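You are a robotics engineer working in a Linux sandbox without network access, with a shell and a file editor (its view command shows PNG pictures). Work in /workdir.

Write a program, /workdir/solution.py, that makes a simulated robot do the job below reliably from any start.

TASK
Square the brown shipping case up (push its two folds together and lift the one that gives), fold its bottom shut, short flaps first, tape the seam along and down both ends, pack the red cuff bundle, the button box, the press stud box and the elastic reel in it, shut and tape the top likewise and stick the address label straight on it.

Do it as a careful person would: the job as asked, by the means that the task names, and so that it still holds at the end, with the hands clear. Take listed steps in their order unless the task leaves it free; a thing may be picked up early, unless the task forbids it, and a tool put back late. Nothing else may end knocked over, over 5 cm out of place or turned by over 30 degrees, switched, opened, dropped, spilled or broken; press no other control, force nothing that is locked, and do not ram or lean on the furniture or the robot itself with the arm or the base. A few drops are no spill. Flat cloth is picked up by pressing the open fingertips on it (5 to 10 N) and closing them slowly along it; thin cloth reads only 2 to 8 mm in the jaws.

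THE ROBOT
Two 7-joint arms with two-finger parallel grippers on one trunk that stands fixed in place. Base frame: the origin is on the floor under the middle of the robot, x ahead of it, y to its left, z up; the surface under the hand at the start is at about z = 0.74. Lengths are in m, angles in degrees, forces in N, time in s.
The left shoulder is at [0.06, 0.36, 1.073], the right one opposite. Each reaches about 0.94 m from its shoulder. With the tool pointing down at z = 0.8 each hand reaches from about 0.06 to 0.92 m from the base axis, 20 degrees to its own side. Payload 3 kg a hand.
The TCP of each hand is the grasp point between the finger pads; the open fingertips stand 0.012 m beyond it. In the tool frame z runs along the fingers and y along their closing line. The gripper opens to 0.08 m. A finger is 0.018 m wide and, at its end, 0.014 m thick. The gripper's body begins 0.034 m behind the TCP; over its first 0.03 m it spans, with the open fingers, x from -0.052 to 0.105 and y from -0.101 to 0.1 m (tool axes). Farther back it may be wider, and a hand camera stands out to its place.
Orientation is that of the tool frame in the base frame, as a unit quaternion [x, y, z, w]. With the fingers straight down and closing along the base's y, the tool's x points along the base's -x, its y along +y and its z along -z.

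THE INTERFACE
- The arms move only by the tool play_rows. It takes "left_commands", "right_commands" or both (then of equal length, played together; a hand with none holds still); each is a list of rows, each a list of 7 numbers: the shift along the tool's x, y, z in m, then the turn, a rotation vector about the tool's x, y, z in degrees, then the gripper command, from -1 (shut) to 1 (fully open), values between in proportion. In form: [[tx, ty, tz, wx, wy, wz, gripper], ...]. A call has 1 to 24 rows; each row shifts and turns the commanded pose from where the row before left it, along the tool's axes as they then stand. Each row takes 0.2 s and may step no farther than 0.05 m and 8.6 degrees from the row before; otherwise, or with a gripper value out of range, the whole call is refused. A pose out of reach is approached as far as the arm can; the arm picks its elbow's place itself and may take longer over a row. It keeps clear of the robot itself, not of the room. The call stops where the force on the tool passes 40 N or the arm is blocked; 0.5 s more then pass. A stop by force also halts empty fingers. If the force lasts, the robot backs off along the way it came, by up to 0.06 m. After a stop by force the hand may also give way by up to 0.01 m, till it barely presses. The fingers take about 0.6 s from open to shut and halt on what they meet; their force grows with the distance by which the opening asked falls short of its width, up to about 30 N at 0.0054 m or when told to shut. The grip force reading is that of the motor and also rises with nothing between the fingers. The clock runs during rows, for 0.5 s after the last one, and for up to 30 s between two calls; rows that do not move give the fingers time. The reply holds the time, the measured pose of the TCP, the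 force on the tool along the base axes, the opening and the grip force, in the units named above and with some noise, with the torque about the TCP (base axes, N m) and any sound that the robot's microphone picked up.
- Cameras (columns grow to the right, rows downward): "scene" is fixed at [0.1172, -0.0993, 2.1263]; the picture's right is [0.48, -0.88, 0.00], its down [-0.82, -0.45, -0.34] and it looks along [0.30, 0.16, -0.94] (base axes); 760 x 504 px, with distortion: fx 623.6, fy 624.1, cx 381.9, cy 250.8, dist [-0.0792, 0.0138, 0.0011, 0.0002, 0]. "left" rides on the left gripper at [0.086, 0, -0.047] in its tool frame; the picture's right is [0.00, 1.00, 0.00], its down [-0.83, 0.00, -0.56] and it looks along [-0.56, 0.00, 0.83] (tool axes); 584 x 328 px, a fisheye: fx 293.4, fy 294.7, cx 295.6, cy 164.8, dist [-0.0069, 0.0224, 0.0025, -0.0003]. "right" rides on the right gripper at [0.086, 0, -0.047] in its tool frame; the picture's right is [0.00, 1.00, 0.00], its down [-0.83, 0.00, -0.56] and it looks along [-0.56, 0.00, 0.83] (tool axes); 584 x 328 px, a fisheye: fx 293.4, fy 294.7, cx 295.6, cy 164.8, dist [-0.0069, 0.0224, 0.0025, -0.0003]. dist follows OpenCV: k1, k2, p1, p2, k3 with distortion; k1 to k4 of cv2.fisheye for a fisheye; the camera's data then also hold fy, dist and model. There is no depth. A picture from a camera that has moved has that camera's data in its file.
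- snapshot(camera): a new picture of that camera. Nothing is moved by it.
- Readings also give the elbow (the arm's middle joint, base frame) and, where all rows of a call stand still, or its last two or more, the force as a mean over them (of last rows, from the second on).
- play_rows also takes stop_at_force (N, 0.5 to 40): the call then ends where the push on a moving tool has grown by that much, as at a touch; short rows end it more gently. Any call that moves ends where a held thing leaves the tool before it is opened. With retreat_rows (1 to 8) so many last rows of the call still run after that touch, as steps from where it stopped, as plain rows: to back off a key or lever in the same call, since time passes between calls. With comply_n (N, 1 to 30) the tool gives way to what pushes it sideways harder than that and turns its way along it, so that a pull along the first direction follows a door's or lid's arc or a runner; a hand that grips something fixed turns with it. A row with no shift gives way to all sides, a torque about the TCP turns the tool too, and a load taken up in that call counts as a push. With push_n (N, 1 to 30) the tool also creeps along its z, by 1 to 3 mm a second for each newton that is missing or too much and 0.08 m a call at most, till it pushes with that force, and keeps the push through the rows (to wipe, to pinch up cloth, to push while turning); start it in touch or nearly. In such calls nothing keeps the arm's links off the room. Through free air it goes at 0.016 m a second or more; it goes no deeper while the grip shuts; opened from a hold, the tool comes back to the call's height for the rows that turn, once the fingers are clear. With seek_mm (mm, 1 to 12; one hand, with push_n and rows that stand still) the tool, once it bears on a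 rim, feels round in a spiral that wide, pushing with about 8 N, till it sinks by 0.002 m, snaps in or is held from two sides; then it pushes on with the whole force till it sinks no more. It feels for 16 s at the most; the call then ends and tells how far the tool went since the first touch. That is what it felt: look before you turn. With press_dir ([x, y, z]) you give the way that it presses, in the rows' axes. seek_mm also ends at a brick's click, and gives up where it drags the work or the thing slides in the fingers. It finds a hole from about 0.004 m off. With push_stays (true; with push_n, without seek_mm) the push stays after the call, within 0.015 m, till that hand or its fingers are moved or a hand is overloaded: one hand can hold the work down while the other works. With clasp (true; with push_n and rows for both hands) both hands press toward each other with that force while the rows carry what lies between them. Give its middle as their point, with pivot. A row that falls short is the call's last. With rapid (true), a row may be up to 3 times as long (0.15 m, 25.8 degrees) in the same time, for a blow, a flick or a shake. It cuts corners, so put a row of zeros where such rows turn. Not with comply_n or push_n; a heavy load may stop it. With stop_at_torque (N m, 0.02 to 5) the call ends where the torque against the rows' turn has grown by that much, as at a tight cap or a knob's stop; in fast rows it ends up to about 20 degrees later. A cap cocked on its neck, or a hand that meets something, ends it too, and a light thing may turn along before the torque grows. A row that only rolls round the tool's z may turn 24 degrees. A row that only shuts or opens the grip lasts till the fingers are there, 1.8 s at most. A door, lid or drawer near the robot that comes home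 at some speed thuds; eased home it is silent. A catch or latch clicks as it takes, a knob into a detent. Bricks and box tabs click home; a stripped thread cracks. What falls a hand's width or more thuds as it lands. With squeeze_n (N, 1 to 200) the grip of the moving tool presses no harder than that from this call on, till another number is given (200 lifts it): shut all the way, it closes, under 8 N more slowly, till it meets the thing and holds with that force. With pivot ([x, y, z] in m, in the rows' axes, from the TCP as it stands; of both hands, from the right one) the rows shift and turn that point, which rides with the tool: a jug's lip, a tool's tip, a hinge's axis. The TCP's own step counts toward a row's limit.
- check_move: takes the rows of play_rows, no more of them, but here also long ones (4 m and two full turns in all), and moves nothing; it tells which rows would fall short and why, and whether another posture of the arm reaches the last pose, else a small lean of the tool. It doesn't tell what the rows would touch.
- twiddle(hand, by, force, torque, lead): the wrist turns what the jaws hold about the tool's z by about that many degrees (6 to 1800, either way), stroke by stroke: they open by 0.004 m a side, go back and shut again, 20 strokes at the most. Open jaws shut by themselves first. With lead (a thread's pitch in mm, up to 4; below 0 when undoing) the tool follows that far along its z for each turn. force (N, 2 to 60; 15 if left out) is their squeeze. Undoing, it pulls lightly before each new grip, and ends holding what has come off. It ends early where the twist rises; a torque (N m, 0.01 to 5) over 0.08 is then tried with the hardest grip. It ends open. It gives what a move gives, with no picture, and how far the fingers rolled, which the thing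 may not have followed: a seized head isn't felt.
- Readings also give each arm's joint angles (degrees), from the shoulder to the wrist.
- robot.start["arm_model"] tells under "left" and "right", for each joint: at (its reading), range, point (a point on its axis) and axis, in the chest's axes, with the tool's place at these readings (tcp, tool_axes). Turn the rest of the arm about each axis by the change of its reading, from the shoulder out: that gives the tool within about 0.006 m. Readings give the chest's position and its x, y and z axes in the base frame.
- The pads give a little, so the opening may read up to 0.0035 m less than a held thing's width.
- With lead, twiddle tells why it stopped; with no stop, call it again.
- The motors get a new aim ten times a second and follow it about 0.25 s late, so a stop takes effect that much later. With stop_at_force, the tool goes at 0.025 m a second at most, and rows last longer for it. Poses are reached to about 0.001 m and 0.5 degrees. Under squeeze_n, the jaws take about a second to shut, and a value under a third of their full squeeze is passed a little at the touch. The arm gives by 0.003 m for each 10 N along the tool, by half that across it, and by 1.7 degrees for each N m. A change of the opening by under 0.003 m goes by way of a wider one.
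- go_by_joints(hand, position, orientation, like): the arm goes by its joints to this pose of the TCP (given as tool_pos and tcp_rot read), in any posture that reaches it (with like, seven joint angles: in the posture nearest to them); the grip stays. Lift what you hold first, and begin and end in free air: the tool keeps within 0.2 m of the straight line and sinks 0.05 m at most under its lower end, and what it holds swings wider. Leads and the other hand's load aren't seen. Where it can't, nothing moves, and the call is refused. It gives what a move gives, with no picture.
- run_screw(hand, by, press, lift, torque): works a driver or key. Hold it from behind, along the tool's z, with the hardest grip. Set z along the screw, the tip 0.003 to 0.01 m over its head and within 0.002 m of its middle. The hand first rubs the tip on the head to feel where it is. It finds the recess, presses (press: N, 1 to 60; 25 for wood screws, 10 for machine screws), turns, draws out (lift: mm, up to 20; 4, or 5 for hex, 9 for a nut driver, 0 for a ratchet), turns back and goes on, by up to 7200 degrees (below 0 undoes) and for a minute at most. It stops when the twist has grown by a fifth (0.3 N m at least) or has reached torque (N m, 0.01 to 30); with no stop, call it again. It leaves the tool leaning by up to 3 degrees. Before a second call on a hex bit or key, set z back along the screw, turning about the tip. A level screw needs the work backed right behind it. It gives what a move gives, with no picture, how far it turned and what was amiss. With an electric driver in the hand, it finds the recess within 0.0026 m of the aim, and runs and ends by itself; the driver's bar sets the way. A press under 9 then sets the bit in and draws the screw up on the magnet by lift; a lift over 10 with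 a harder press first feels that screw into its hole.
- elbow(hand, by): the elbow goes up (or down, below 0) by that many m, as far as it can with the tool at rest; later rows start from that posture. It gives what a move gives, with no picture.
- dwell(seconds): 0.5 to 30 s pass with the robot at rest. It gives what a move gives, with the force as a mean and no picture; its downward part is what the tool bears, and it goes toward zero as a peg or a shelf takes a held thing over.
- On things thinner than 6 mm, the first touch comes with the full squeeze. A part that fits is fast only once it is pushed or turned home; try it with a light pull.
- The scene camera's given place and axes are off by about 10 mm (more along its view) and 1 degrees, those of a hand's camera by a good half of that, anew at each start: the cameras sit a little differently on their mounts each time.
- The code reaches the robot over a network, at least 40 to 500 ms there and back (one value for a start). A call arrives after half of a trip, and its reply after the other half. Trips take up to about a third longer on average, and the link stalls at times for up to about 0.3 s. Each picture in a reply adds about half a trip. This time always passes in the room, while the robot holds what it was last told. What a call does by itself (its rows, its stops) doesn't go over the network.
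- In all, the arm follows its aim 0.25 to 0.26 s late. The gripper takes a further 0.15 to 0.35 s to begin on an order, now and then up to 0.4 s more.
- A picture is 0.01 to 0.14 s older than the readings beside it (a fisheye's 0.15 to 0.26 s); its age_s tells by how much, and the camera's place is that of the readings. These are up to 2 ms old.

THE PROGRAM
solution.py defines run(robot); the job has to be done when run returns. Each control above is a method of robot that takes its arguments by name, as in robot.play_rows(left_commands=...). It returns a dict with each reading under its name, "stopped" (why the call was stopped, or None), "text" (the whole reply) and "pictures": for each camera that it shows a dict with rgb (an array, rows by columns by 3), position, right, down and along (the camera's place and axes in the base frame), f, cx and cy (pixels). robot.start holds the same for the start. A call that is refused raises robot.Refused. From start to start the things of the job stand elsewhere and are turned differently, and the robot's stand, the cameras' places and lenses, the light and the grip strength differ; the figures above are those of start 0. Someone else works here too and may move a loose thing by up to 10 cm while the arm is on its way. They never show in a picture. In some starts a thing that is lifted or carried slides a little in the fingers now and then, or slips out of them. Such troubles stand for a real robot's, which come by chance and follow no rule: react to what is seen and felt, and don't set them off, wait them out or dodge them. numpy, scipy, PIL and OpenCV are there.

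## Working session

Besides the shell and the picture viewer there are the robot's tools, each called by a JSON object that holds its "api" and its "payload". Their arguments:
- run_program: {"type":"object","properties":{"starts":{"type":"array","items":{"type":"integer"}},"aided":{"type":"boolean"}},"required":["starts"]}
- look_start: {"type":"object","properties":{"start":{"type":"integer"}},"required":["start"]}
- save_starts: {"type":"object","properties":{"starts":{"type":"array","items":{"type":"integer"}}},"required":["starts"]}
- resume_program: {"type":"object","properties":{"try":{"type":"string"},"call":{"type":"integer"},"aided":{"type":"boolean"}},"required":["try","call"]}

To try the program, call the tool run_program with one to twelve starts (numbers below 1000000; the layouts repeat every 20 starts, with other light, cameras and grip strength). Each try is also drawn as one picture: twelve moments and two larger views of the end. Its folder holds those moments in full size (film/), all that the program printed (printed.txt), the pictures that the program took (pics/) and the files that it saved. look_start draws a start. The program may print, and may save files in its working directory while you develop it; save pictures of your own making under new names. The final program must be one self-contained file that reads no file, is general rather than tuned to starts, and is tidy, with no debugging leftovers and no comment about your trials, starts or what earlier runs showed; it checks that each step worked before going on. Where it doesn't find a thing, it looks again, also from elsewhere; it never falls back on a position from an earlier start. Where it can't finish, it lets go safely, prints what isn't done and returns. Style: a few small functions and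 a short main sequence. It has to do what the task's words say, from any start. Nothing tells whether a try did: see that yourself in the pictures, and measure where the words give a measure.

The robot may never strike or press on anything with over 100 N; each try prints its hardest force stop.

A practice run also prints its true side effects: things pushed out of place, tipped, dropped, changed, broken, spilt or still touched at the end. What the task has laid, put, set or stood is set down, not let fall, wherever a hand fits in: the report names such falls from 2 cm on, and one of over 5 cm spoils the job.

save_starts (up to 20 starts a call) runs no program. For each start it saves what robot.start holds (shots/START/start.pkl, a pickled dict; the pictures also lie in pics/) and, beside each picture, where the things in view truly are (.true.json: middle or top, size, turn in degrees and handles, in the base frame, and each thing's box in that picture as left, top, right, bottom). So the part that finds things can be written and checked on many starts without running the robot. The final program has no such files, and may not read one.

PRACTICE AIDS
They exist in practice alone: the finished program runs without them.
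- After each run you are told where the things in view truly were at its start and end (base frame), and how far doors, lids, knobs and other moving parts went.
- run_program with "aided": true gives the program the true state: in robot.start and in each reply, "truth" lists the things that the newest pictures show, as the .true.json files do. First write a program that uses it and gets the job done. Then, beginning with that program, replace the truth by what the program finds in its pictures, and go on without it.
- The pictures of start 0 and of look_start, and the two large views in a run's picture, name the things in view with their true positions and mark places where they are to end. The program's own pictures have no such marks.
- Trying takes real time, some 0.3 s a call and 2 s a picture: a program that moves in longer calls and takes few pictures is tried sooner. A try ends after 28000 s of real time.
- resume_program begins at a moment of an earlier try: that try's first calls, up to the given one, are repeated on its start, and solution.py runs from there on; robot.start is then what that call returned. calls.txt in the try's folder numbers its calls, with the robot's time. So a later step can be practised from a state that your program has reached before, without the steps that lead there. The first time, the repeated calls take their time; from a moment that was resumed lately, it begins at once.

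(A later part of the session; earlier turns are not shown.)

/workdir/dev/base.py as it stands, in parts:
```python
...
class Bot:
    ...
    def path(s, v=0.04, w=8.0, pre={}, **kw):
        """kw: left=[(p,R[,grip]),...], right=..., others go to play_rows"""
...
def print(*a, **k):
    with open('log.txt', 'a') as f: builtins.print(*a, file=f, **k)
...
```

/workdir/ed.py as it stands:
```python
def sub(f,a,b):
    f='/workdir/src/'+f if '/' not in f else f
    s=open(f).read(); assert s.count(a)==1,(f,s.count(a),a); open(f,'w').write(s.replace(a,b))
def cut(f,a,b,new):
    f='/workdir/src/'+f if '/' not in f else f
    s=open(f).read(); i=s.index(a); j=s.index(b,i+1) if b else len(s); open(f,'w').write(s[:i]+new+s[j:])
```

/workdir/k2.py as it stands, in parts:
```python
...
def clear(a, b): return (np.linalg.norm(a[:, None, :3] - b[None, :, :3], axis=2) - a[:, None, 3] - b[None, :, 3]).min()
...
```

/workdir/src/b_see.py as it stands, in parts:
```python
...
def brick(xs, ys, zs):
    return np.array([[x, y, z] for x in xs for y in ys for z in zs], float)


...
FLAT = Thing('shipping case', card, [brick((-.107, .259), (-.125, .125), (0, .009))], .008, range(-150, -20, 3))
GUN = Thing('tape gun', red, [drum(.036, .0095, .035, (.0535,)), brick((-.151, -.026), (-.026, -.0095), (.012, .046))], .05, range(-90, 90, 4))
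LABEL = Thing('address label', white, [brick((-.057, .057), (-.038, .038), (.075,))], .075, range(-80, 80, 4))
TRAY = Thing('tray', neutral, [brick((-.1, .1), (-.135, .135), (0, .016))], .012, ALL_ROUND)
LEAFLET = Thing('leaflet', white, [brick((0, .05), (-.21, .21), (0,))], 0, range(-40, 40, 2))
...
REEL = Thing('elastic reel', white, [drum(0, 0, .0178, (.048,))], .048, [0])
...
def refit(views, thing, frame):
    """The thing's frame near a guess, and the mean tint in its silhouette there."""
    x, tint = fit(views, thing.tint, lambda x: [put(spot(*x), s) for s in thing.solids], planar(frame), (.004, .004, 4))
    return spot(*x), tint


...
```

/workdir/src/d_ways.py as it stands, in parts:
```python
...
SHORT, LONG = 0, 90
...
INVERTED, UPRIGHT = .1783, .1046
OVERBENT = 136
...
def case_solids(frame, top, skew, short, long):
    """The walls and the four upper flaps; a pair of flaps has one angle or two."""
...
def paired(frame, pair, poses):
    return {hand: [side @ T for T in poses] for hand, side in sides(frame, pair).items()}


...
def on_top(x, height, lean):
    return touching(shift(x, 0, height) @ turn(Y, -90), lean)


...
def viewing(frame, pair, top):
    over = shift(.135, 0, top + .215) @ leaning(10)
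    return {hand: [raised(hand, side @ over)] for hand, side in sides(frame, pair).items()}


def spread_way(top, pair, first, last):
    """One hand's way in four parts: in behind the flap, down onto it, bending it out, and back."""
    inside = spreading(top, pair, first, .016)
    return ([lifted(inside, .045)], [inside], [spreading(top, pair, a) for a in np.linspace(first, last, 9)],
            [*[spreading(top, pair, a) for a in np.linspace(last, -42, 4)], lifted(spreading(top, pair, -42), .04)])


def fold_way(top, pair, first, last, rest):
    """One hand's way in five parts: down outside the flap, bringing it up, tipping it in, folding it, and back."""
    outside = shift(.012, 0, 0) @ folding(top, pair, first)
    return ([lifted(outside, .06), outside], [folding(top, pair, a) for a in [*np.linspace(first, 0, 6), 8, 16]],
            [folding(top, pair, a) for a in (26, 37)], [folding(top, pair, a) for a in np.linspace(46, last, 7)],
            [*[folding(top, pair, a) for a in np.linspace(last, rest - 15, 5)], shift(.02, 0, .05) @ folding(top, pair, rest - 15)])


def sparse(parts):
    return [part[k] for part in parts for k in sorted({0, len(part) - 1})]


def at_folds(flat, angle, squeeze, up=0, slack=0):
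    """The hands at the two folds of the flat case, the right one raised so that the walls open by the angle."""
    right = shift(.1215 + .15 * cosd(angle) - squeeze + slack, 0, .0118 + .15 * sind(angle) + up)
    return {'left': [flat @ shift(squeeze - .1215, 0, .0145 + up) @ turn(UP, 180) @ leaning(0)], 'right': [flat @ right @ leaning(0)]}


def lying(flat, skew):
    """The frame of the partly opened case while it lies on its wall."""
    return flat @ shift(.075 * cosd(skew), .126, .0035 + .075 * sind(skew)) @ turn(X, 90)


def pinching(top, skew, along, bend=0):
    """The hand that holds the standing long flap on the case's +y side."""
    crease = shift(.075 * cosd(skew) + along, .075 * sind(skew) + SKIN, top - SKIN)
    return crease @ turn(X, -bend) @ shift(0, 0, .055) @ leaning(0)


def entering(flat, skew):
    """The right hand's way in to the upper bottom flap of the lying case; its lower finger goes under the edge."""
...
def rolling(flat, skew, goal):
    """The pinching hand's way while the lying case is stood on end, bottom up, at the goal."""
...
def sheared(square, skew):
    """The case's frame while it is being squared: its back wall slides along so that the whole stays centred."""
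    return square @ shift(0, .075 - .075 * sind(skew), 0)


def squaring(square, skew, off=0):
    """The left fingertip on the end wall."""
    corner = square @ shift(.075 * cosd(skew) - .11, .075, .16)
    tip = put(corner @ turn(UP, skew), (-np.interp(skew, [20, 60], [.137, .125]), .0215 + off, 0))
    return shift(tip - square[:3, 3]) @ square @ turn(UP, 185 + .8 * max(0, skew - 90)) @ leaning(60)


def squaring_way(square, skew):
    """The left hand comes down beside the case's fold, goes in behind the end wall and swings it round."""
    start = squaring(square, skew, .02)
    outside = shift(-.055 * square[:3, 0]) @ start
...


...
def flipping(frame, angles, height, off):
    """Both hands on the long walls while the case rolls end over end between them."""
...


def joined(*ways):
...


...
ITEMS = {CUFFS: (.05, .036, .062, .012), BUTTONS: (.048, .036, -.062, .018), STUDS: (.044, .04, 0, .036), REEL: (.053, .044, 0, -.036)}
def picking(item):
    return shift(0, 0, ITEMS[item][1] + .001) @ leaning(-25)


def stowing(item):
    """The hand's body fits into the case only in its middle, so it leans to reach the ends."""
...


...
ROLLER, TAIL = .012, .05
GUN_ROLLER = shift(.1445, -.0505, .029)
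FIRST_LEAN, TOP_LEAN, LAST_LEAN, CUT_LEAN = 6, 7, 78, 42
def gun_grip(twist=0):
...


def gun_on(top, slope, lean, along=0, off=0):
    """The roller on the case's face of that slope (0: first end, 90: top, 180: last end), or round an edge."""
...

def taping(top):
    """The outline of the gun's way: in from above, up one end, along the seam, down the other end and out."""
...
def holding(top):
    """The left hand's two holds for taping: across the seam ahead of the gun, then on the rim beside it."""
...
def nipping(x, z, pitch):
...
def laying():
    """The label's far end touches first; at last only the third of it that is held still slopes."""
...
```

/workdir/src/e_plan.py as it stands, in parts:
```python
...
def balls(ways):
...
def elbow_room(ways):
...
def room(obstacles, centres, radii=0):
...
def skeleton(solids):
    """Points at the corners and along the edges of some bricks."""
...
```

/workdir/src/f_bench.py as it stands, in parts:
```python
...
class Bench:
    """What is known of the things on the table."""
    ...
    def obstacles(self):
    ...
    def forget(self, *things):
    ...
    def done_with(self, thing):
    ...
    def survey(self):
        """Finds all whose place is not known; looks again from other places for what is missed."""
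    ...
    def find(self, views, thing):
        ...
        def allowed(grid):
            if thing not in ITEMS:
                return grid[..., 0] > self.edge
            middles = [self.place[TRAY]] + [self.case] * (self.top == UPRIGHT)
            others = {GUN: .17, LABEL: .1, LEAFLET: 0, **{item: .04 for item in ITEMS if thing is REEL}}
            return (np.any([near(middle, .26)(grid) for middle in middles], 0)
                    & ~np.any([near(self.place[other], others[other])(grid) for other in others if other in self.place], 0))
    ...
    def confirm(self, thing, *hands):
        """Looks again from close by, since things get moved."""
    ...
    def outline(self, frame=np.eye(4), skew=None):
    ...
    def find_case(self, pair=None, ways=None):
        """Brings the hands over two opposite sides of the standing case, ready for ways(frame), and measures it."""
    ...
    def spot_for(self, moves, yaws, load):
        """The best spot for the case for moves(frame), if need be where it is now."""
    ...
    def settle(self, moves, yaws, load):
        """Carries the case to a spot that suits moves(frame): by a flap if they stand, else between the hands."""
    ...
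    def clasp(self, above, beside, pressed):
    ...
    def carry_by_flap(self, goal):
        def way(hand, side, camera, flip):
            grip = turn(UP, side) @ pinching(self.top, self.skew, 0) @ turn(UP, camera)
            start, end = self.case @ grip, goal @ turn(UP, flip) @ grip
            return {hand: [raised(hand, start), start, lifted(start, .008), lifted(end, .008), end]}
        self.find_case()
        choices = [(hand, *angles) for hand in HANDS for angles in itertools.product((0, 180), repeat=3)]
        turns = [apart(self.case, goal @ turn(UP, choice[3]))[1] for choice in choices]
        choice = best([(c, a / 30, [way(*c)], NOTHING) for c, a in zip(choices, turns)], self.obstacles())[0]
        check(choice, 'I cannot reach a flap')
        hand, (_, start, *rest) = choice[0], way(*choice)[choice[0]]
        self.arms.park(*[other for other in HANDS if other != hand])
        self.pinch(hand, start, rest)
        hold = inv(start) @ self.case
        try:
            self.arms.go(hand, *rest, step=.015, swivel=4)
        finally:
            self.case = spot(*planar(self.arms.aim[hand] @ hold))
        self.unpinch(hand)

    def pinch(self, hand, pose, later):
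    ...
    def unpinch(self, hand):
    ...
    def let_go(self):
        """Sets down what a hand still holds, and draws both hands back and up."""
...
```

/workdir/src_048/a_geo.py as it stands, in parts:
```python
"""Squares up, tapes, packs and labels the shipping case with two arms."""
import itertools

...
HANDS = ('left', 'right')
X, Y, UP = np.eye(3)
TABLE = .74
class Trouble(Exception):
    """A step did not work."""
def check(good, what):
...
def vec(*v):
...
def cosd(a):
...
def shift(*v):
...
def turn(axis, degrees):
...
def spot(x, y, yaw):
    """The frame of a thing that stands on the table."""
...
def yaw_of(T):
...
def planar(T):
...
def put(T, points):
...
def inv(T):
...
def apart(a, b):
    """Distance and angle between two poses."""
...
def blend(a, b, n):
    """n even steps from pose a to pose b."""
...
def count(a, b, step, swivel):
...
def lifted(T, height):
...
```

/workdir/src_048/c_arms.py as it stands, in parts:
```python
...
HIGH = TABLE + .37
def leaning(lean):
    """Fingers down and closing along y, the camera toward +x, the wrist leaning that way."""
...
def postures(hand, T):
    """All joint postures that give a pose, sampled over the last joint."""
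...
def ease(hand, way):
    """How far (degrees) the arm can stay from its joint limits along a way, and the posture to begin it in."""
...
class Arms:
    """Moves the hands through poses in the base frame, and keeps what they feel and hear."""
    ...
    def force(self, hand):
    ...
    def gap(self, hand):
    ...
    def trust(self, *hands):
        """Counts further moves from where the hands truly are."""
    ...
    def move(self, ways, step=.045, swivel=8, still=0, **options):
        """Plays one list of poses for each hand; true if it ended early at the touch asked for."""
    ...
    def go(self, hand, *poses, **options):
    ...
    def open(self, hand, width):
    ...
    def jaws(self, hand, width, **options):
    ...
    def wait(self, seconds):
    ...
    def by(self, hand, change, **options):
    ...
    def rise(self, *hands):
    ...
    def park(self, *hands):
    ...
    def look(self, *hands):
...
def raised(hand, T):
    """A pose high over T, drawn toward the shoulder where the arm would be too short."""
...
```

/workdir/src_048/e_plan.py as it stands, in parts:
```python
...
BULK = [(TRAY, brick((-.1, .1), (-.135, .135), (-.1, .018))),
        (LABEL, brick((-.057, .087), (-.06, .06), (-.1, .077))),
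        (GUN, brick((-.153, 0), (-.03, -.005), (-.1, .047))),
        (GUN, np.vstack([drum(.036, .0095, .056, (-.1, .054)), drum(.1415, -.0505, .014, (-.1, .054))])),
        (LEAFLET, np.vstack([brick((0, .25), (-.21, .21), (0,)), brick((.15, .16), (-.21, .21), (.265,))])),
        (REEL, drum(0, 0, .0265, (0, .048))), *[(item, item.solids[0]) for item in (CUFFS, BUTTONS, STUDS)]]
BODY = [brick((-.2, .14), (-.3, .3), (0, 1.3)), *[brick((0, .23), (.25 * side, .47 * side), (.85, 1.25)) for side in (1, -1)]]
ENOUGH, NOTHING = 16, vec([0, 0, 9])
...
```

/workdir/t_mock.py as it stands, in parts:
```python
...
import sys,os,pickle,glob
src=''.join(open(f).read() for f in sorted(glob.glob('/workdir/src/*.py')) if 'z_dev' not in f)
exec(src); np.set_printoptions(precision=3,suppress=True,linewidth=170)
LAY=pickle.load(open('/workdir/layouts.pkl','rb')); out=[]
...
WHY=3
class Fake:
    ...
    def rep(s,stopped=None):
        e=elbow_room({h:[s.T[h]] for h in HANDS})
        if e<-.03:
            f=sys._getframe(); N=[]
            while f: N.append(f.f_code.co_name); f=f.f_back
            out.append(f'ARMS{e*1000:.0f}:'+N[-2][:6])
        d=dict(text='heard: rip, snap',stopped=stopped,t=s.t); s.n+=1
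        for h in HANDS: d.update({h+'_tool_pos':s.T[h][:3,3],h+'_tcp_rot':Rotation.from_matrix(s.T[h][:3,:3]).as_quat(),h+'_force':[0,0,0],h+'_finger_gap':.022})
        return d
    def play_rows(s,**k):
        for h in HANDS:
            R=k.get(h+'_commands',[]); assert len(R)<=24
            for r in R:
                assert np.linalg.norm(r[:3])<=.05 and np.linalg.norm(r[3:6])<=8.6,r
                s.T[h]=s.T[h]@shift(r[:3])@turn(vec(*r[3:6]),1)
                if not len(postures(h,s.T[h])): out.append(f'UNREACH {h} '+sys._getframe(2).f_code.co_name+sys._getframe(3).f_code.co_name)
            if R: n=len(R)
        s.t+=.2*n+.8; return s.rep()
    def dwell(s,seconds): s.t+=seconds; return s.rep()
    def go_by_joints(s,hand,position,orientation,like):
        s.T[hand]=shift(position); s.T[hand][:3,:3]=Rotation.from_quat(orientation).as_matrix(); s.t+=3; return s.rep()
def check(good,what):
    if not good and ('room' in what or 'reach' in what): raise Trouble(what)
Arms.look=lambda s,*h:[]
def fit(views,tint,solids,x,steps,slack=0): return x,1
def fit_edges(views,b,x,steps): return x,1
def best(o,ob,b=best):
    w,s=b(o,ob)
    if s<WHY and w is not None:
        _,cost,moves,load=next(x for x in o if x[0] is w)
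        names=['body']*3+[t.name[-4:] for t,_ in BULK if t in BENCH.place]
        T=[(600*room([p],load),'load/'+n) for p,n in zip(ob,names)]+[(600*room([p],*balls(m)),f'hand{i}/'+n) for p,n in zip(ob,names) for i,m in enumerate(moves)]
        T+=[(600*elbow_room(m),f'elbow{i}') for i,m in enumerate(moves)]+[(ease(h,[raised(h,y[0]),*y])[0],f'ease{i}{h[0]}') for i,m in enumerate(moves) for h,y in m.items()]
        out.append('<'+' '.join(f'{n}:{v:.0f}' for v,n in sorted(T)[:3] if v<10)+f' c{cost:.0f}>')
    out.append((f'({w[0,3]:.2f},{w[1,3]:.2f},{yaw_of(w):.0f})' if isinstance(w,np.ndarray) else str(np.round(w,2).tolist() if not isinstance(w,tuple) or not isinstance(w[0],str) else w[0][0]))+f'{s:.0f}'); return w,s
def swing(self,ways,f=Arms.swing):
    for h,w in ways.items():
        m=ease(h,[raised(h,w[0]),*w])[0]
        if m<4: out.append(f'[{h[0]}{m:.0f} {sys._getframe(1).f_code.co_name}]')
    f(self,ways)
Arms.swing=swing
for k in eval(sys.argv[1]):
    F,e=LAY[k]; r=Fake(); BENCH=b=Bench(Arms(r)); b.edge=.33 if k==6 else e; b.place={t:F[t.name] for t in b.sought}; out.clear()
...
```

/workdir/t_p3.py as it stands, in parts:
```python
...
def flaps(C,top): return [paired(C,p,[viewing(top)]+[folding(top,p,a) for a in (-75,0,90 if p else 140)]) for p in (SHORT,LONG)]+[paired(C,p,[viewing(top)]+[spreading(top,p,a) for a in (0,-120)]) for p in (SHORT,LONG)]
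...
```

```bash
cd /workdir && python - <<'E'
import sys; sys.path.insert(0,'/workdir')
from ed import *
sub('f_bench.py',"        self.find_case()\n        choices =","        choices =")
sub('f_bench.py',"LABEL: .1, LEAFLET: 0, **","LABEL: .1, **")
E
cat > src/g_job.py <<'E'


# ---------------------------------------------------------------- squaring up

RIM = np.mgrid[-.11:.261:.037, -.125:.126:.05, .01:.02:.02].reshape(3, -1).T


def opening(flat):
    return joined(at_folds(flat, 0, -.012, .1), at_folds(flat, 0, -.012), at_folds(flat, 52, 0))


def flat_spot(bench, yaws, effort, moves):
    """Where the flat case should lie for moves(frame); it stays where it is if that will do."""
    flat = bench.place[FLAT]

    def option(frame):
        distance, angle = apart(frame, flat)
        if put(frame, brick((-.11, .11), (-.05, .05), (0,)))[:, 0].min() > bench.edge:
            return frame, effort * ((distance + angle > 1e-3) + 5 * distance + angle / 100), moves(frame), put(frame, RIM)
    frames = [spot(flat[0, 3] + dx, flat[1, 3] + dy, yaw) for dx in np.arange(-6, 7) * .02 for dy in np.arange(-10, 11) * .02
              for yaw in [yaw_of(flat), *yaws]]
    return best_spot(frames, option, (.02, .02, 15 * bool(yaws)), bench.obstacles())


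def slide_clear(bench):
    """Drags the flat case to where the hands can get at its folds."""
    arms, flat, press = bench.arms, bench.place[FLAT], shift(.075, 0, .022) @ leaning(0)
    drag = flat_spot(bench, [], 7, lambda frame: [opening(frame)])[:3, 3] - flat[:3, 3]
    if np.linalg.norm(drag) > .004:
        arms.open('right', .08)
        arms.park('left')
        arms.swing({'right': [flat @ press]})
        arms.go('right', lifted(flat @ press, .12))
        flat = bench.confirm(FLAT, 'right')
        arms.go('right', lifted(flat @ press, .02))
        check(arms.go('right', lifted(flat @ press, -.008), stop_at_force=3), 'the flat case is not there')
        arms.go('right', *[arms.aim['right']] * 5, shift(drag) @ arms.aim['right'], step=.009, push_n=8)
        arms.trust('right')
        arms.by('right', .2 * UP)
        bench.place[FLAT] = refit(arms.look('right'), FLAT, shift(drag) @ flat)[0]


def look_at_folds(bench, skew):
    """Measures the lying case, and how far its walls have opened."""
    x, tint = fit(bench.arms.look(*HANDS), card, lambda x: case_solids(lying(spot(*x[:3]), x[3]), INVERTED, x[3], 0, 0),
                  vec(*planar(bench.place[FLAT]), skew), (.004, .004, 2, 4))
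    check(tint > .4, 'I cannot make out the case')
    bench.place[FLAT], bench.skew = spot(*x[:3]), x[3]


def open_case(bench):
    """Pushes the two folds together and lifts the right one; between the hands the case is slid to a handy spot."""
    arms = bench.arms
    slide_clear(bench)
    goal = flat_spot(bench, (-105, -90, -75), 1.5, lambda frame: [at_folds(frame, 42, 0), {'right': entering(frame, 20)}])
    arms.grip = dict.fromkeys(HANDS, -1.)
    arms.swing(joined(opening(bench.place[FLAT]), at_folds(goal, 52, 0)))
    arms.move(at_folds(bench.place[FLAT], 0, -.012, .14))
    flat = bench.confirm(FLAT, *HANDS)
    arms.move(at_folds(flat, 2, -.012, .03))
    check(not arms.move(at_folds(flat, 2, -.012), stop_at_force=8), 'a fingertip came down on something')
    arms.go('left', *at_folds(flat, 2, 0)['left'], step=.004)
    check(arms.go('right', *at_folds(flat, 2, .02)['right'], step=.003, stop_at_force=4), 'the folds are not where I saw them')
    slack = (inv(flat) @ arms.aim['right'])[0, 3] - (inv(flat) @ at_folds(flat, 2, 0)['right'][0])[0, 3]

    def work(frames, steps, **options):
        arms.move(joined(*[at_folds(frame, angle, squeeze, 0, slack) for frame in frames for angle, squeeze in steps]), **options)
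    work([flat], [(2, .01)], step=.003)
    work([flat], [(7, .01), (12, .008), (22, .004), (32, .002), (42, .001)], step=.006)
    work(blend(flat, goal, count(flat, goal, .007, 1.5)), [(42, .001)], step=.015)
    bench.place[FLAT] = goal
    work([goal], [(52, .0005)], step=.006)
    arms.wait(6)
    work([goal], [(42, 0), (32, 0), (22, -.001), (17, -.012)], step=.006)
    arms.move(at_folds(goal, 17, -.02, .17))
    look_at_folds(bench, 20)
    check(bench.skew > 11, 'the case did not open')


def stand_case(bench):
    """Takes the opened case by a bottom flap and stands it up, bottom upward; the hand keeps holding it."""
    arms, flat, skew = bench.arms, bench.place[FLAT], bench.skew
    swept = skeleton([case_solids(sheared(np.eye(4), a), INVERTED, a, 0, 0)[0] for a in (skew, 45, 75, 105, OVERBENT)])

    def moves(square):
        holds = [sheared(square, a) @ pinching(INVERTED, a, -.04) for a in np.linspace(skew, OVERBENT, 4)]
        pushes = squaring_way(square, skew)
        return [{'right': entering(flat, skew)[:2] + rolling(flat, skew, sheared(square, skew))[::3] + holds},
                {'left': pushes[:3] + pushes[7::3]}]
    bench.case = flat
    goal = sheared(bench.spot_for(moves, (-105, -90, -75, -60), swept), skew)
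    entry, way = entering(flat, skew), rolling(flat, skew, goal)
    arms.open('right', .05)
    arms.park('left')
    arms.swing({'right': entry + way})
    arms.go('right', *entry[:2], step=.03)
    arms.go('right', *entry[2:], step=.01)
    check(.0015 < arms.jaws('right', 0) < .012, 'the fingers missed the flap')
    arms.go('right', *way[1:], step=.015, swivel=4)
    check(arms.gap('right') > .0015, 'the case slipped from the fingers')
    check(arms.by('right', -.03 * UP, step=.004, stop_at_force=5), 'the case did not come to stand')
    arms.by('right', -.002 * UP)
    bench.case = goal
    bench.done_with(FLAT)


def raise_case(bench):
    """Opens the flat case, unless an earlier attempt has left it open, and stands it up."""
    if bench.skew > 11:
        bench.arms.swing(at_folds(bench.place[FLAT], 17, -.02, .17))
        look_at_folds(bench, bench.skew)
    if bench.skew <= 11:
        open_case(bench)
    stand_case(bench)


def square_case(bench):
    """Bends the walls' creases well past square, since card springs back."""
    arms, square, skew = bench.arms, bench.case @ inv(sheared(np.eye(4), bench.skew)), bench.skew
    if arms.gap('right') > .012 or arms.aim['right'][2, 3] > HIGH - .05:
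        arms.park('left')
        bench.pinch('right', bench.case @ pinching(INVERTED, skew, -.04), [])
    hold, way = arms.aim['right'], squaring_way(square, skew)

    def holding_at(angles):
        return [shift(.075 * (cosd(a) - cosd(skew)) * square[:3, 0]) @ hold for a in angles]
    arms.open('left', 0)
    arms.swing({'left': way})
    arms.go('left', *way[:3], step=.025)
    bench.case, bench.skew = square, 75
    arms.move({'left': way[3:], 'right': holding_at(np.linspace(skew, OVERBENT, 14))}, step=.007)
    arms.wait(5)
    arms.move({'left': [squaring(square, a) for a in (120, 100, 90)], 'right': holding_at((120, 100, 90))}, step=.008)
    arms.go('left', squaring(square, 90, .03), step=.01)
    arms.by('left', -.03 * square[:3, 0] + .15 * UP)
    arms.by('right', .012 * UP, step=.004, still=5)
    arms.by('right', -.03 * UP, step=.004, stop_at_force=3)
    bench.skew = 92
    bench.unpinch('right')
    bench.find_case()
    check(abs(bench.skew - 90) < 15, 'the case is not square')


# ---------------------------------------------------------------- flaps

FOLDS = {SHORT: (145, 83, 30), LONG: (92, 45, 15)}


def make_room_for_flaps(bench):
    top = bench.top
    parts = [(pair, sparse(way)) for pair in (LONG, SHORT)
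             for way in (fold_way(top, pair, -82 if top == UPRIGHT else -68, *FOLDS[pair][:2]), spread_way(top, pair, 0, -115))]

    def moves(frame):
        stow = [{'left': [lifted(frame @ stowing(item), .17), frame @ stowing(item)]} for item in ITEMS if top == UPRIGHT]
        return [joined(viewing(frame, pair, top), paired(frame, pair, way)) for pair, way in parts] + stow
    bench.settle(moves, range(-90, 90, 15), case_solids(np.eye(4), top, 90, -110, -115))


def hold_flaps(arms, seconds):
    """Bent flaps are held for a while, so that their creases set."""
    arms.wait(seconds)
    check(min(np.linalg.norm(arms.force(hand)) for hand in HANDS) > 1.8, 'a flap slipped from under the fingers')


def spread(bench, pair, angle, seconds):
    """Bends two opposite flaps outward."""
    arms, top = bench.arms, bench.top
    arms.grip = dict.fromkeys(HANDS, -1.)
    bench.find_case(pair, lambda frame: paired(frame, pair, sparse(spread_way(top, pair, 0, angle))))
    over, down, out, back = (paired(bench.case, pair, part) for part in spread_way(top, pair, bench.flaps[pair], angle))
    arms.move(over, step=.035)
    arms.move(down, step=.015)
    arms.move(out, step=.008)
    bench.flaps[pair] = .56 * angle
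    hold_flaps(arms, seconds)
    arms.move(back, step=.015)


def fold(bench, pair):
    """Folds two opposite flaps in. The short ones go well past level; the long ones creep past their edges."""
    arms, top, (last, rest, seconds) = bench.arms, bench.top, FOLDS[pair]

    def way():
        return fold_way(top, pair, min(bench.flaps[pair] - 10, -12), last, rest)
    arms.grip = dict.fromkeys(HANDS, -1. if pair == SHORT else 1.)
    bench.find_case(pair, lambda frame: paired(frame, pair, sparse(way())))
    check(pair == SHORT or bench.flaps[SHORT] > 77, 'the short flaps have sprung back')
    down, up, tipping, inward, back = (paired(bench.case, pair, part) for part in way())
    arms.move(down, step=.025)
    arms.move(up, step=.007)
    bench.flaps[pair] = -15
    arms.move(tipping, step=.005 if pair == SHORT else .0007)
    arms.move(inward, step=.005)
    bench.flaps[pair] = rest
    hold_flaps(arms, seconds)
    arms.move(back, step=.01)


def fold_shut(bench):
    """Short flaps first; the long ones are spread to let the hands in."""
    if bench.flaps[LONG] > -45:
        make_room_for_flaps(bench)
        spread(bench, LONG, -105, 1)
    fold(bench, SHORT)
    fold(bench, LONG)


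def open_top(bench):
    make_room_for_flaps(bench)
    spread(bench, LONG, -118, 15)
    spread(bench, SHORT, -112, 2)
    bench.find_case()
    check(max(bench.flaps.values()) < -50, 'the flaps are in the way')
    bench.arms.park('right')


def turn_over(bench):
    """Rolls the case end over end between the hands."""
    arms = bench.arms

    def way(frame):
        return joined(flipping(frame, [0], .088, .03), flipping(frame, range(0, 181, 30), .18, 0), flipping(frame, [180], .09, .03))
    bench.settle(lambda frame: [joined(viewing(frame, LONG, INVERTED), way(frame))], range(-45, 46, 15), bench.outline())
    bench.find_case(LONG, way)
    case = bench.case
    bench.clasp(flipping(case, [0], .2, .03), flipping(case, [0], .088, .018), flipping(case, [0], .088, -.0055))
    arms.move(joined(flipping(case, range(0, 181, 10), .18, -.0055), flipping(case, [180], .105, -.0055)), step=.015, swivel=5)
    arms.move(flipping(case, [180], .0905, -.0055), step=.003)
    bench.top, bench.flaps = UPRIGHT, {SHORT: 0, LONG: 0}
    arms.move(flipping(case, [180], .0905, .02), step=.005)
    arms.move(flipping(case, [180], .3, .06))
    bench.find_case()


# ---------------------------------------------------------------- taping

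def tape(bench):
    """Fetches the gun, tapes the seam along and down both ends, and puts the gun back."""
    arms, top = bench.arms, bench.top

    def carry(frame):
        grip = bench.place[GUN] @ GUN_ROLLER @ gun_grip()
        high = lifted(grip, top + .27)
        return [grip, high, *[frame @ T @ gun_grip() for T in taping(top)], high]

    def moves(frame):
        (ahead, rim), way = (frame @ T for T in holding(top)), carry(frame)
        return [{'right': way[1:]}, {'left': [ahead, ahead, rim, rim, rim], 'right': way[3:8]}]
    bench.settle(moves, range(-195, -89, 15), bench.outline())
    bench.find_case()
    check(bench.flaps[LONG] > 25, 'the long flaps have sprung back')
    arms.park('left')
    arms.open('right', .052)
    arms.swing({'right': carry(bench.case)})
    for height in (.2, .08):
        arms.go('right', lifted(carry(bench.case)[0], height))
        bench.confirm(GUN, 'right')
    grip, high, entry, ready, *_ = carry(bench.case)
    bench.gun_home = grip if bench.gun_home is None else bench.gun_home
    arms.go('right', lifted(grip, .025), step=.02)
    arms.go('right', grip, step=.005)
    check(abs(arms.jaws('right', 0) - .022) < .003, 'the fingers missed the handle of the tape gun')
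    try:
        arms.by('right', .03 * UP, step=.005)
        arms.go('right', high, step=.03)
        arms.go('right', entry, ready, step=.03, swivel=5)
        run = Taping(bench)
        run.first_end()
        run.seam()
        bench.flaps = {SHORT: 90, LONG: 90}
        run.last_end()
    finally:
        put_gun_back(bench, high)
    bench.gun_home = None


def put_gun_back(bench, high):
    arms = bench.arms
    arms.rise('left')
    if arms.gap('right') < .01:
        bench.forget(GUN)
        raise Trouble('the tape gun slipped from the fingers')
    arms.by('right', max(0, high[2, 3] - arms.aim['right'][2, 3]) * UP, step=.03)
    arms.go('right', high, lifted(bench.gun_home, .04), step=.035, swivel=6)
    arms.go('right', lifted(bench.gun_home, -.006), step=.004, stop_at_force=3)
    arms.jaws('right', .052)
    arms.by('right', .1 * UP)
    bench.place[GUN] = bench.gun_home @ inv(GUN_ROLLER @ gun_grip())


class Taping:
    """The gun's run over the case, while the left hand holds that down. Tape is heard ripping off the roll wherever
    the roller presses it on. The roller would hook on the case's edges, so it passes them in the air."""

    def __init__(self, bench):
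        self.arms, self.case, self.top, self.again = bench.arms, bench.case, bench.top, bench.flaps[LONG] == 90
        self.ahead, self.rim = (self.case @ T for T in holding(self.top))

    def grip(self, *place, twist=0):
        return self.case @ gun_on(self.top, *place) @ gun_grip(twist)

    def roll(self, *places, twist=0, step=.005):
        """Takes the gun through these places; gives what was heard."""
        self.arms.heard = []
        self.arms.go('right', *[self.grip(*place, twist=twist) for place in places], step=step, swivel=2.5)
        return self.arms.heard

    def land(self, place, direction, force):
        """Presses the roller on; gives how far off the surface it then ought to be."""
        went, felt = self.arms.press('right', self.grip(*place, .001), direction, force, .018)
        check(felt > 3, 'the roller did not meet the case')
        return .001 - went

    def hold(self, pose):
        self.arms.go('left', lifted(pose, .06 if pose is self.ahead else .015))
        check(self.arms.press('left', lifted(pose, -.003 * (pose is self.ahead)), -UP, 20, .012)[1] > 10, 'the case is not under my hand')

    def first_end(self):
        """The hand twists the handle in its jaws, which press the roller on like a spring."""
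        self.arms.open('left', .08)
        self.arms.swing({'left': [self.ahead, self.rim]})
        self.hold(self.ahead)
        low, twists = (0, FIRST_LEAN, -TAIL, -.002), (0, 1.5, 3, 5, 8, 12, 17, 22, 27)
        twist = next((t for t in twists if 'rip' in self.roll(low, twist=t) or self.again and t > 5), None)
        check(twist is not None, 'the tape did not start')
        self.roll(low, twist=twist + 1)
        self.roll((0, FIRST_LEAN, -.01, -.002), twist=twist + 4)
        self.roll((0, FIRST_LEAN, -.01, .004))

    def seam(self):
        self.roll(*[(slope, TOP_LEAN, 0, .007) for slope in (20, 55)], (90, TOP_LEAN, -.1, .006), step=.008)
        off = self.land((90, TOP_LEAN, -.1), -UP, 8)
        heard = self.roll((90, TOP_LEAN, -.04, off))
        self.arms.by('left', .03 * UP, step=.008)
        self.arms.go('left', shift(.03 * self.case[:3, 0] - .1 * self.case[:3, 1]) @ lifted(self.ahead, .05), lifted(self.rim, .06))
        self.hold(self.rim)
        heard = heard + self.roll((90, TOP_LEAN, .102, off))
        self.roll((90, TOP_LEAN, .104, off + .009))
        check(heard.count('rip') > 4 or self.again, 'the tape did not run along the seam')

    def last_end(self):
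        """Rolls down the wall, then tips the gun and presses till its blade cuts the tape."""
        self.roll(*[(slope, np.interp(slope, [95, 180], [20, LAST_LEAN]), 0, .008) for slope in (95, 115, 135, 160, 180)],
                  (180, LAST_LEAN, .015, .007), step=.009)
        off = self.land((180, LAST_LEAN, .015), -self.case[:3, 0], 5.5)
        down = 'rip' in self.roll((180, LAST_LEAN, TAIL + .005, off))
        self.roll((180, 50, TAIL + .005, off + .001), step=.009)
        any('snap' in self.roll((180, lean, TAIL + .005, off - more), step=.006)
            for lean, more in zip(np.linspace(CUT_LEAN + 1, CUT_LEAN - 3, 6), np.arange(6) * .003))
        self.roll((180, CUT_LEAN, TAIL, .025), step=.009)
        self.arms.go('right', self.case @ taping(self.top)[-1] @ gun_grip(), step=.03, swivel=5)
        check(down or self.again, 'the tape did not go down the end')


# ---------------------------------------------------------------- packing and labelling

def pack(bench, item):
    arms, (width, *_) = bench.arms, ITEMS[item]
    drop = bench.case @ stowing(item)

    def grip(yaw):
        return bench.place[item] @ turn(UP, yaw) @ picking(item)
    others = [ConvexHull(put(bench.place[thing], solid)).equations for thing, solid in BULK if thing in bench.place and thing not in (item, TRAY)]
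    yaw = best([(yaw, 0, [{'left': [grip(yaw)]}], NOTHING) for yaw in range(0, 360, 30 if item is REEL else 180)], others)[0]
    check(yaw is not None, f'I cannot reach the {item.name}')
    arms.open('left', width + .016)
    arms.swing({'left': [grip(yaw)]})
    arms.go('left', lifted(grip(yaw), .08))
    bench.confirm(item, 'left')
    hold = grip(yaw)
    arms.go('left', lifted(hold, .035), step=.02)
    bench.forget(item)
    check(not arms.go('left', hold, step=.006, stop_at_force=5), 'the fingers came down on something')
    check(.03 < arms.jaws('left', 0) < width + .012, f'the fingers missed the {item.name}')
    arms.go('left', lifted(hold, .2), step=.025)
    arms.swing({'left': [lifted(drop, .17), drop]})
    held = arms.gap('left')
    check(held > .03, f'the {item.name} slipped from the fingers')
    bench.done_with(item)
    try:
        arms.go('left', lifted(drop, .1), step=.035)
        arms.go('left', lifted(drop, .03), step=.012)
    finally:
        arms.by('left', (drop[2, 3] - .008 - arms.aim['left'][2, 3]) * UP, step=.004, stop_at_force=3)
        arms.jaws('left', held + .007)
        arms.by('left', .17 * UP, step=.025)


def label(bench):
    """The right hand lays the label on one top flap; the left presses it on while the right lets go."""
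    arms = bench.arms

    def target(frame):
        return frame @ shift(0, .037, UPRIGHT)

    def fetch(frame):
        nip, out = (bench.place[LABEL] @ nipping(x, z, 40) for x, z in ((-.057, .075), (-.077, .09)))
        return [*[nip @ shift(0, 0, -back) for back in (.13, .05, 0)], out, lifted(out, .17), *[target(frame) @ T for T in laying()]]

    def moves(frame):
        return [{'right': fetch(frame)[4:]}, {'left': [lifted(target(frame) @ on_top(.03, 0, 45), up) for up in (.2, 0)]}]
    bench.settle(moves, range(15, 136, 15), bench.outline())
    bench.find_case()
    arms.park('left')
    arms.open('right', .03)
    arms.swing({'right': fetch(bench.case)})
    for k in (0, 1):
        arms.go('right', fetch(bench.case)[k], step=.03)
        bench.confirm(LABEL, 'right')
    _, before, nip, out, high, over, *lay = fetch(bench.case)
    arms.go('right', before, nip, step=.008)
    arms.jaws('right', 0)
    arms.go('right', out, step=.004)
    check(arms.gap('right') > .0002, 'the fingers missed the address label')
    arms.go('right', high, step=.015)
    arms.go('right', over, step=.025, swivel=5)
    arms.go('right', *lay, step=.006, swivel=3)
    press_label(arms, target(bench.case))
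    inspect_label(bench, target(bench.case))


def press_label(arms, place):
    arms.open('left', .03)
    arms.swing({'left': [place @ on_top(.03, 0, 45)]})
    for x in (.038, .002, -.038):
        arms.go('left', place @ on_top(x, .03, 45), step=.03)
        arms.press('left', place @ on_top(x, .001, 45), -UP, 9, .009)
        if x == .002:
            arms.jaws('right', .008)
            arms.by('right', -.04 * place[:3, 0], step=.004)
            arms.by('right', -.08 * place[:3, 0] + .1 * UP)
        arms.by('left', .03 * UP, step=.01)


def inspect_label(bench, place):
    bench.arms.swing(viewing(shift(bench.case[:3, 3]), LONG, UPRIGHT))
    x, tint = fit(bench.arms.look(*HANDS), white, lambda x: [put(lifted(spot(*x), UPRIGHT - LABEL.height), LABEL.solids[0])],
                  planar(place), (.004, .004, 4))
    check(tint > .1 and abs(x[2] - yaw_of(place)) < 8, 'the address label does not lie straight on the case')


# ---------------------------------------------------------------- the job

STEPS = [('open the case and stand it up', raise_case), ('square the case', square_case),
         ('fold the bottom shut', fold_shut), ('tape the bottom', tape), ('turn the case over', turn_over), ('open the top', open_top),
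         *[('pack the ' + item.name, pack, item) for item in ITEMS],
         ('fold the top shut', fold_shut), ('tape the top', tape), ('stick the address label on', label)]


def recover(bench):
    """Frees the hands and looks afresh at the case."""
    bench.let_go()
    if FLAT in bench.sought:
        bench.forget(FLAT)
    else:
        bench.find_case()
    bench.arms.park(*HANDS)


def attempt(bench, name, step, *arguments):
    """Tries a step up to three times; true if it worked."""
    for again in range(3):
        try:
            if again:
                recover(bench)
            if step is pack and arguments[0] not in bench.sought:
                return True
            bench.survey()
            step(bench, *arguments)
            return True
        except (Trouble, bench.arms.robot.Refused) as trouble:
            print(f'Trying to {name}: {trouble}')
    return False


def run(robot):
    bench = Bench(Arms(robot))
    left = list(itertools.dropwhile(lambda step: attempt(bench, *step), STEPS))
    with contextlib.suppress(Trouble, robot.Refused):
        bench.let_go()
        bench.arms.park(*HANDS)
    print('Not done: ' + ', '.join(name for name, *_ in left) if left else 'The case is packed, taped and labelled.')
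E
sed -i 's/^import itertools$/import contextlib\nimport itertools/' src/a_geo.py
python - <<'E'
import sys; sys.path.insert(0,'/workdir')
from ed import *
F='/workdir/t_mock.py'
cut(F,'for k in eval(',None,'''NEAR={}
def watch(s):
    step=STEP[0]; held={'tape':('right',[GUN]),'pack':('left',[TRAY,*ITEMS]),'label':('right',[LABEL])}.get(step,('',[]))
    for h in HANDS:
        c,r=balls({h:[s.T[h]]})
        for n,p in OBS:
            if h==held[0] and n in held[1]: continue
            key=(h[0],getattr(n,'name',n)[-4:]); d=room([p],c,r)
            if n=='table' : d=room([p],c[2:],r[2:])
            if d<NEAR.get(key,(.004,))[0]:
                f=sys._getframe(); N=[]
                while f: N.append(f'{f.f_code.co_name[:7]}:{f.f_lineno}') if f.f_code.co_name not in ('watch','play_rows','move','go','by','go_by_joints') else 0; f=f.f_back
                NEAR[key]=(d,N[0])
STEP=[0]
for k in eval(sys.argv[1]):
    F,e=LAY[k]; r=Fake(); BENCH=b=Bench(Arms(r)); b.edge=e; b.place={t:F[t.name] for t in b.sought}; out.clear()
    OBS=[(t,ConvexHull(put(b.place[t],s)).equations) for t,s in BULK]+[('body',ConvexHull(s).equations) for s in BODY]+[('table',ConvexHull(brick((e,1.2),(-.7,.7),(0,TABLE))).equations)]
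    for i,(name,step,*a) in enumerate(STEPS):
        n=len(out); STEP[0]=step.__name__; NEAR.clear()
        try: step(b,*a)
        except Exception as ex: import traceback; out.append(f'CRASH {ex!r} {traceback.extract_tb(ex.__traceback__)[1:][-2:]}'); break
        if step is pack: out[n:]=[o for o in out[n:] if o[0]=='[' or o[0]=='U' or o[0]=='<']; OBS=[o for o in OBS if o[0] is not a[0]]
        out+=[f'NEAR {h} {t} {d*1000:.0f} {w}' for (h,t),(d,w) in NEAR.items()]
        if len(out)>n: out.insert(n,'| '+step.__name__[:4])
    print(k,*out,f't {r.t:.0f} calls {r.n}',flush=True)
''')
sub(F,"            if R: n=len(R)\n","            if R: n=len(R)\n")
sub(F,"                if not len(postures(h,s.T[h])):","                watch(s)\n                if not len(postures(h,s.T[h])):")
sub(F,"s.t+=3; return s.rep()","s.t+=3; watch(s); return s.rep()")
sub(F,"h+'_finger_gap':.022","h+'_finger_gap':.044 if h=='left' else .022 if STEP[0]=='tape' else .003")
cut(F,"def best(o,ob,b=best):","def swing(",'''LASTBEST=[]
def best(o,ob,b=best):
    w,s=b(o,ob); LASTBEST[:]=[w,s,o,ob]
    if not isinstance(w,np.ndarray) and s<3: report()
    return w,s
def best_spot(*a,f=best_spot):
    try: return f(*a)
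    finally: report()
def report():
    w,s,o,ob=LASTBEST
    out.append((f'({w[0,3]:.2f},{w[1,3]:.2f},{yaw_of(w):.0f})' if isinstance(w,np.ndarray) else str(w))+f'{s:.0f}')
    if s<WHY and w is not None:
        _,cost,moves,load=next(x for x in o if x[0] is w)
        names=['body']*3+[t.name[-4:] for t,_ in BULK if t in BENCH.place]
        if len(names)!=len(ob): names=['?']*len(ob)
        T=[(600*room([p],load),'load/'+n) for p,n in zip(ob,names)]+[(600*room([p],*balls(m)),f'h{i}/'+n) for p,n in zip(ob,names) for i,m in enumerate(moves)]
        T+=[(600*elbow_room(m),f'elbow{i}') for i,m in enumerate(moves)]+[(ease(h,[raised(h,y[0]),*y])[0],f'ease{i}{h[0]}') for i,m in enumerate(moves) for h,y in m.items()]
        out.append('<'+' '.join(f'{n}:{v:.0f}' for v,n in sorted(T)[:3] if v<8)+'>')
''')
sub(F,"WHY=3","WHY=0")
sub(F,"'room' in what or 'reach' in what","'room' in what or 'reach' in what")
E
sed -i 's/ | sed -E .*$//' mock; time ./mock | cut -c1-700
```

```text
0 | rais (0.47,-0.01,-86)7 (0.55,-0.03,-105)14 (0.55,-0.03,-105)16 | fold (0.59,0.04,60)11 | tape (0.61,0.08,-180)10 | turn (0.55,-0.08,0)10 | open (0.55,-0.04,-30)8 | pack <h0/?:3> | tape (0.61,0.06,-180)10 | labe (0.59,0.04,15)11 t 1076 calls 423
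1 | rais (0.46,0.02,-76)-2 <h0/ gun:7> (0.58,-0.06,-105)11 (0.58,-0.06,-105)15 | fold (0.56,-0.00,60)11 | tape (0.62,0.06,-180)8 | turn (0.52,-0.08,15)10 | open (0.56,-0.00,60)7 | pack <h0/?:3> | tape (0.60,0.06,-165)7 | labe (0.60,0.06,15)14 t 1059 calls 414
2 | rais (0.43,0.09,-54)-35 <h0/abel:-2 ease0l:6> (0.55,0.11,-105)8 (0.51,0.08,-105)11 NEAR r abel -4 open_ca:1101 | fold (0.59,0.04,60)11 | tape (0.63,0.04,-180)9 | turn (0.55,0.00,-15)11 | open (0.50,0.04,26)5 | pack <h0/?:2 h0/?:8> | tape (0.61,0.04,-180)9 | labe (0.55,0.00,15)11 NEAR r  gun -7 label:1454 t 1081 calls 424
3 | rais (0.46,0.02,-72)1 (0.56,-0.04,-105)13 (0.56,-0.04,-105)16 | fold (0.56,0.00,60)11 | tape (0.64,0.04,-180)7 | turn (0.56,0.00,15)11 | open (0.56,0.00,60)11 | pack <h0/?:3> | tape (0.60,0.04,-180)7 | labe (0.60,0.04,15)12 t 1080 calls 423
4 | rais (0.56,-0.03,-106)10 (0.56,-0.03,-106)10 (0.51,-0.06,-105)11 | fold (0.55,-0.06,-30)10 | tape (0.65,-0.05,165)-1 <load/flet:6 ease0r:6 ease1r:6> | turn (0.55,-0.10,-30)10 | open (0.55,-0.00,60)8 | pack <h0/?:3 h0/?:8> | tape (0.63,-0.00,173)7 | labe (0.55,-0.06,15)10 [r-11 label] t 1063 calls 416
5 | rais (0.44,-0.06,-94)-5 <h0/ gun:5 h0/ gun:6> (0.54,-0.04,-90)6 (0.59,-0.05,-90)4 | fold (0.55,-0.10,-30)8 | tape (0.55,0.02,-150)-7 <load/tray:4 elbow1:5 ease0r:6> | turn (0.55,-0.06,-15)10 | open (0.51,-0.05,-15)3 | pack <h0/?:3> | tape (0.55,0.00,-154)0 | labe (0.55,-0.02,15)12 t 1074 calls 424
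6 | rais (0.46,0.04,-92)6 (0.54,0.04,-92)14 (0.54,0.04,-92)16 | fold (0.59,0.03,60)11 | tape (0.63,0.07,-180)10 | turn (0.63,0.07,-15)12 | open (0.59,0.07,45)9 | pack <h0/?:3> | tape (0.63,0.07,-180)11 | labe (0.59,0.07,15)11 t 1078 calls 423
7 | rais (0.47,-0.17,-78)0 (0.58,-0.17,-120)7 (0.55,-0.21,-116)6 | fold (0.56,-0.17,-30)10 | tape (0.68,-0.17,165)-24 <load/flet:0 h0/body:1 h1/body:1> NEAR r body -6 roll:1346 | turn (0.56,-0.29,-15)10 | open (0.52,-0.14,-22)8 | pack <h0/?:3> | tape (0.63,-0.11,-176)-14 <h0/body:2 h1/body:2 ease0r:3> [r2 tape] NEAR r body -4 roll:1346 | labe (0.52,-0.17,45)7 NEAR r body -29 rise:510 t 1084 calls 424
8 | rais (0.53,0.13,-64)6 (0.53,0.13,-64)16 (0.53,0.11,-90)11 | fold (0.57,0.11,30)10 | tape (0.61,0.07,-180)9 | turn (0.61,0.07,15)12 | open (0.57,0.07,30)11 | pack <h0/?:3 h0/?:8> | pack <h0/?:4> | tape (0.61,0.07,-180)11 | labe (0.61,0.07,15)12 t 1068 calls 423
9 | rais (0.48,0.12,-87)4 (0.54,0.12,-87)14 (0.54,0.12,-87)16 | fold (0.59,0.06,45)10 | tape (0.63,0.06,-180)11 | turn (0.55,0.06,0)11 | open (0.51,0.06,22)9 | pack <h0/?:3 h0/?:8> | pack <h0/?:4> | tape (0.63,0.10,-180)10 | labe (0.59,0.10,15)11 t 1074 calls 423
10 | rais (0.41,-0.03,-67)8 (0.54,-0.04,-113)10 (0.54,-0.04,-113)11 | fold (0.54,-0.09,-30)7 | tape (0.54,0.05,-150)-6 <ease0r:5 ease1r:5 load/tray:6> | turn (0.46,-0.09,15)10 | open (0.55,-0.02,45)3 | pack <h0/?:3> | tape (0.58,0.04,-180)-1 <h0/body:6 h1/body:6 load/flet:7> NEAR r body 1 roll:1346 | labe (0.54,-0.01,15)11 t 1082 calls 424
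11 | rais (0.54,-0.06,-104)1 (0.60,-0.08,-104)14 (0.60,-0.08,-104)14 | fold (0.63,-0.04,45)11 | tape (0.67,-0.03,176)7 | turn (0.63,-0.08,-15)11 | open (0.55,-0.04,-30)9 | pack <h0/?:3> | pack <h0/?:4> | tape (0.67,-0.04,-180)8 | labe (0.59,-0.04,15)11 t 1075 calls 423
12 | rais (0.53,0.06,-53)-23 <h0/abel:1> (0.53,0.06,-75)14 (0.52,0.06,-90)12 NEAR r abel 2 open_ca:1101 | fold (0.56,0.06,30)10 | tape (0.60,0.10,-180)8 | turn (0.60,0.06,0)12 | open (0.60,0.10,45)11 | pack <h0/?:4> | tape (0.60,0.10,-180)11 | labe (0.60,0.10,15)12 NEAR r  gun -12 label:1454 t 1075 calls 423
13 | rais (0.58,0.02,-72)-22 <h0/ gun:1 h0/tray:4 load/tray:5> (0.56,-0.04,-105)13 (0.61,-0.06,-105)11 NEAR r  gun 3 open_ca:1101 | fold (0.61,-0.06,45)11 | tape (0.61,0.06,-180)6 | turn (0.61,-0.10,-30)10 | open (0.61,-0.06,45)10 | pack <h0/?:3> | tape (0.69,-0.02,165)6 | labe (0.61,0.02,15)10 NEAR r  gun -12 label:1454 t 1086 calls 424
14 | rais (0.47,0.11,-50)1 (0.53,0.07,-75)14 (0.55,0.05,-90)11 | fold (0.59,0.05,60)11 | tape (0.63,0.09,-180)10 | turn (0.63,0.09,-15)12 | open (0.55,0.01,60)6 | pack <h0/?:3 h0/?:8> | tape (0.63,0.09,-180)10 | labe (0.63,0.09,15)12 t 1076 calls 423
15 | rais (0.52,0.04,-101)16 (0.54,0.04,-101)14 (0.54,0.04,-101)16 | fold (0.60,0.02,60)11 | tape (0.64,0.06,-180)10 | turn (0.64,0.06,15)12 | open (0.56,0.10,30)11 | pack <h0/?:3 h0/?:8> | tape (0.60,0.10,-180)11 | labe (0.60,0.10,0)16 t 1036 calls 406
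16 | rais (0.52,0.17,-93)9 (0.54,0.11,-93)14 (0.54,0.11,-93)16 | fold (0.56,0.13,30)10 | tape (0.60,0.09,-180)9 | turn (0.56,0.05,0)11 | open (0.56,0.17,30)9 | pack <h0/?:4> | tape (0.60,0.09,-180)10 | labe (0.60,0.13,15)11 t 1056 calls 415
17 | rais (0.39,0.06,-88)-3 <h0/ gun:6 h0/tray:7> (0.51,0.06,-88)6 (0.55,0.03,-97)5 NEAR l tray 1 work:1107 | fold (0.54,-0.02,-15)9 | tape (0.58,0.08,-172)6 | turn (0.54,0.06,-15)11 | open (0.54,0.07,45)4 | pack <h0/?:3> | tape (0.56,0.08,-158)5 | labe (0.54,0.06,15)12 t 1075 calls 424
18 | rais (0.46,-0.09,-73)3 (0.59,-0.09,-98)8 (0.60,-0.16,-105)7 | fold (0.60,-0.16,-45)11 | tape (0.69,-0.06,176)5 | turn (0.52,-0.08,15)10 | open (0.52,-0.04,-15)10 | pack <h0/?:2> | tape (0.68,-0.08,-180)7 | labe (0.56,-0.08,15)10 t 1080 calls 423
19 | rais (0.64,-0.02,-87)7 (0.64,-0.02,-87)16 (0.64,-0.02,-87)16 | fold (0.62,-0.02,-45)11 | tape (0.62,0.10,-180)10 | turn (0.62,0.02,30)11 | open (0.62,0.02,45)12 | pack <h0/?:3 h0/?:8> | tape (0.62,0.06,-180)11 | labe (0.62,0.06,15)12 t 1073 calls 423
real	5m10.393s
user	10m4.435s
sys	0m0.470s
```

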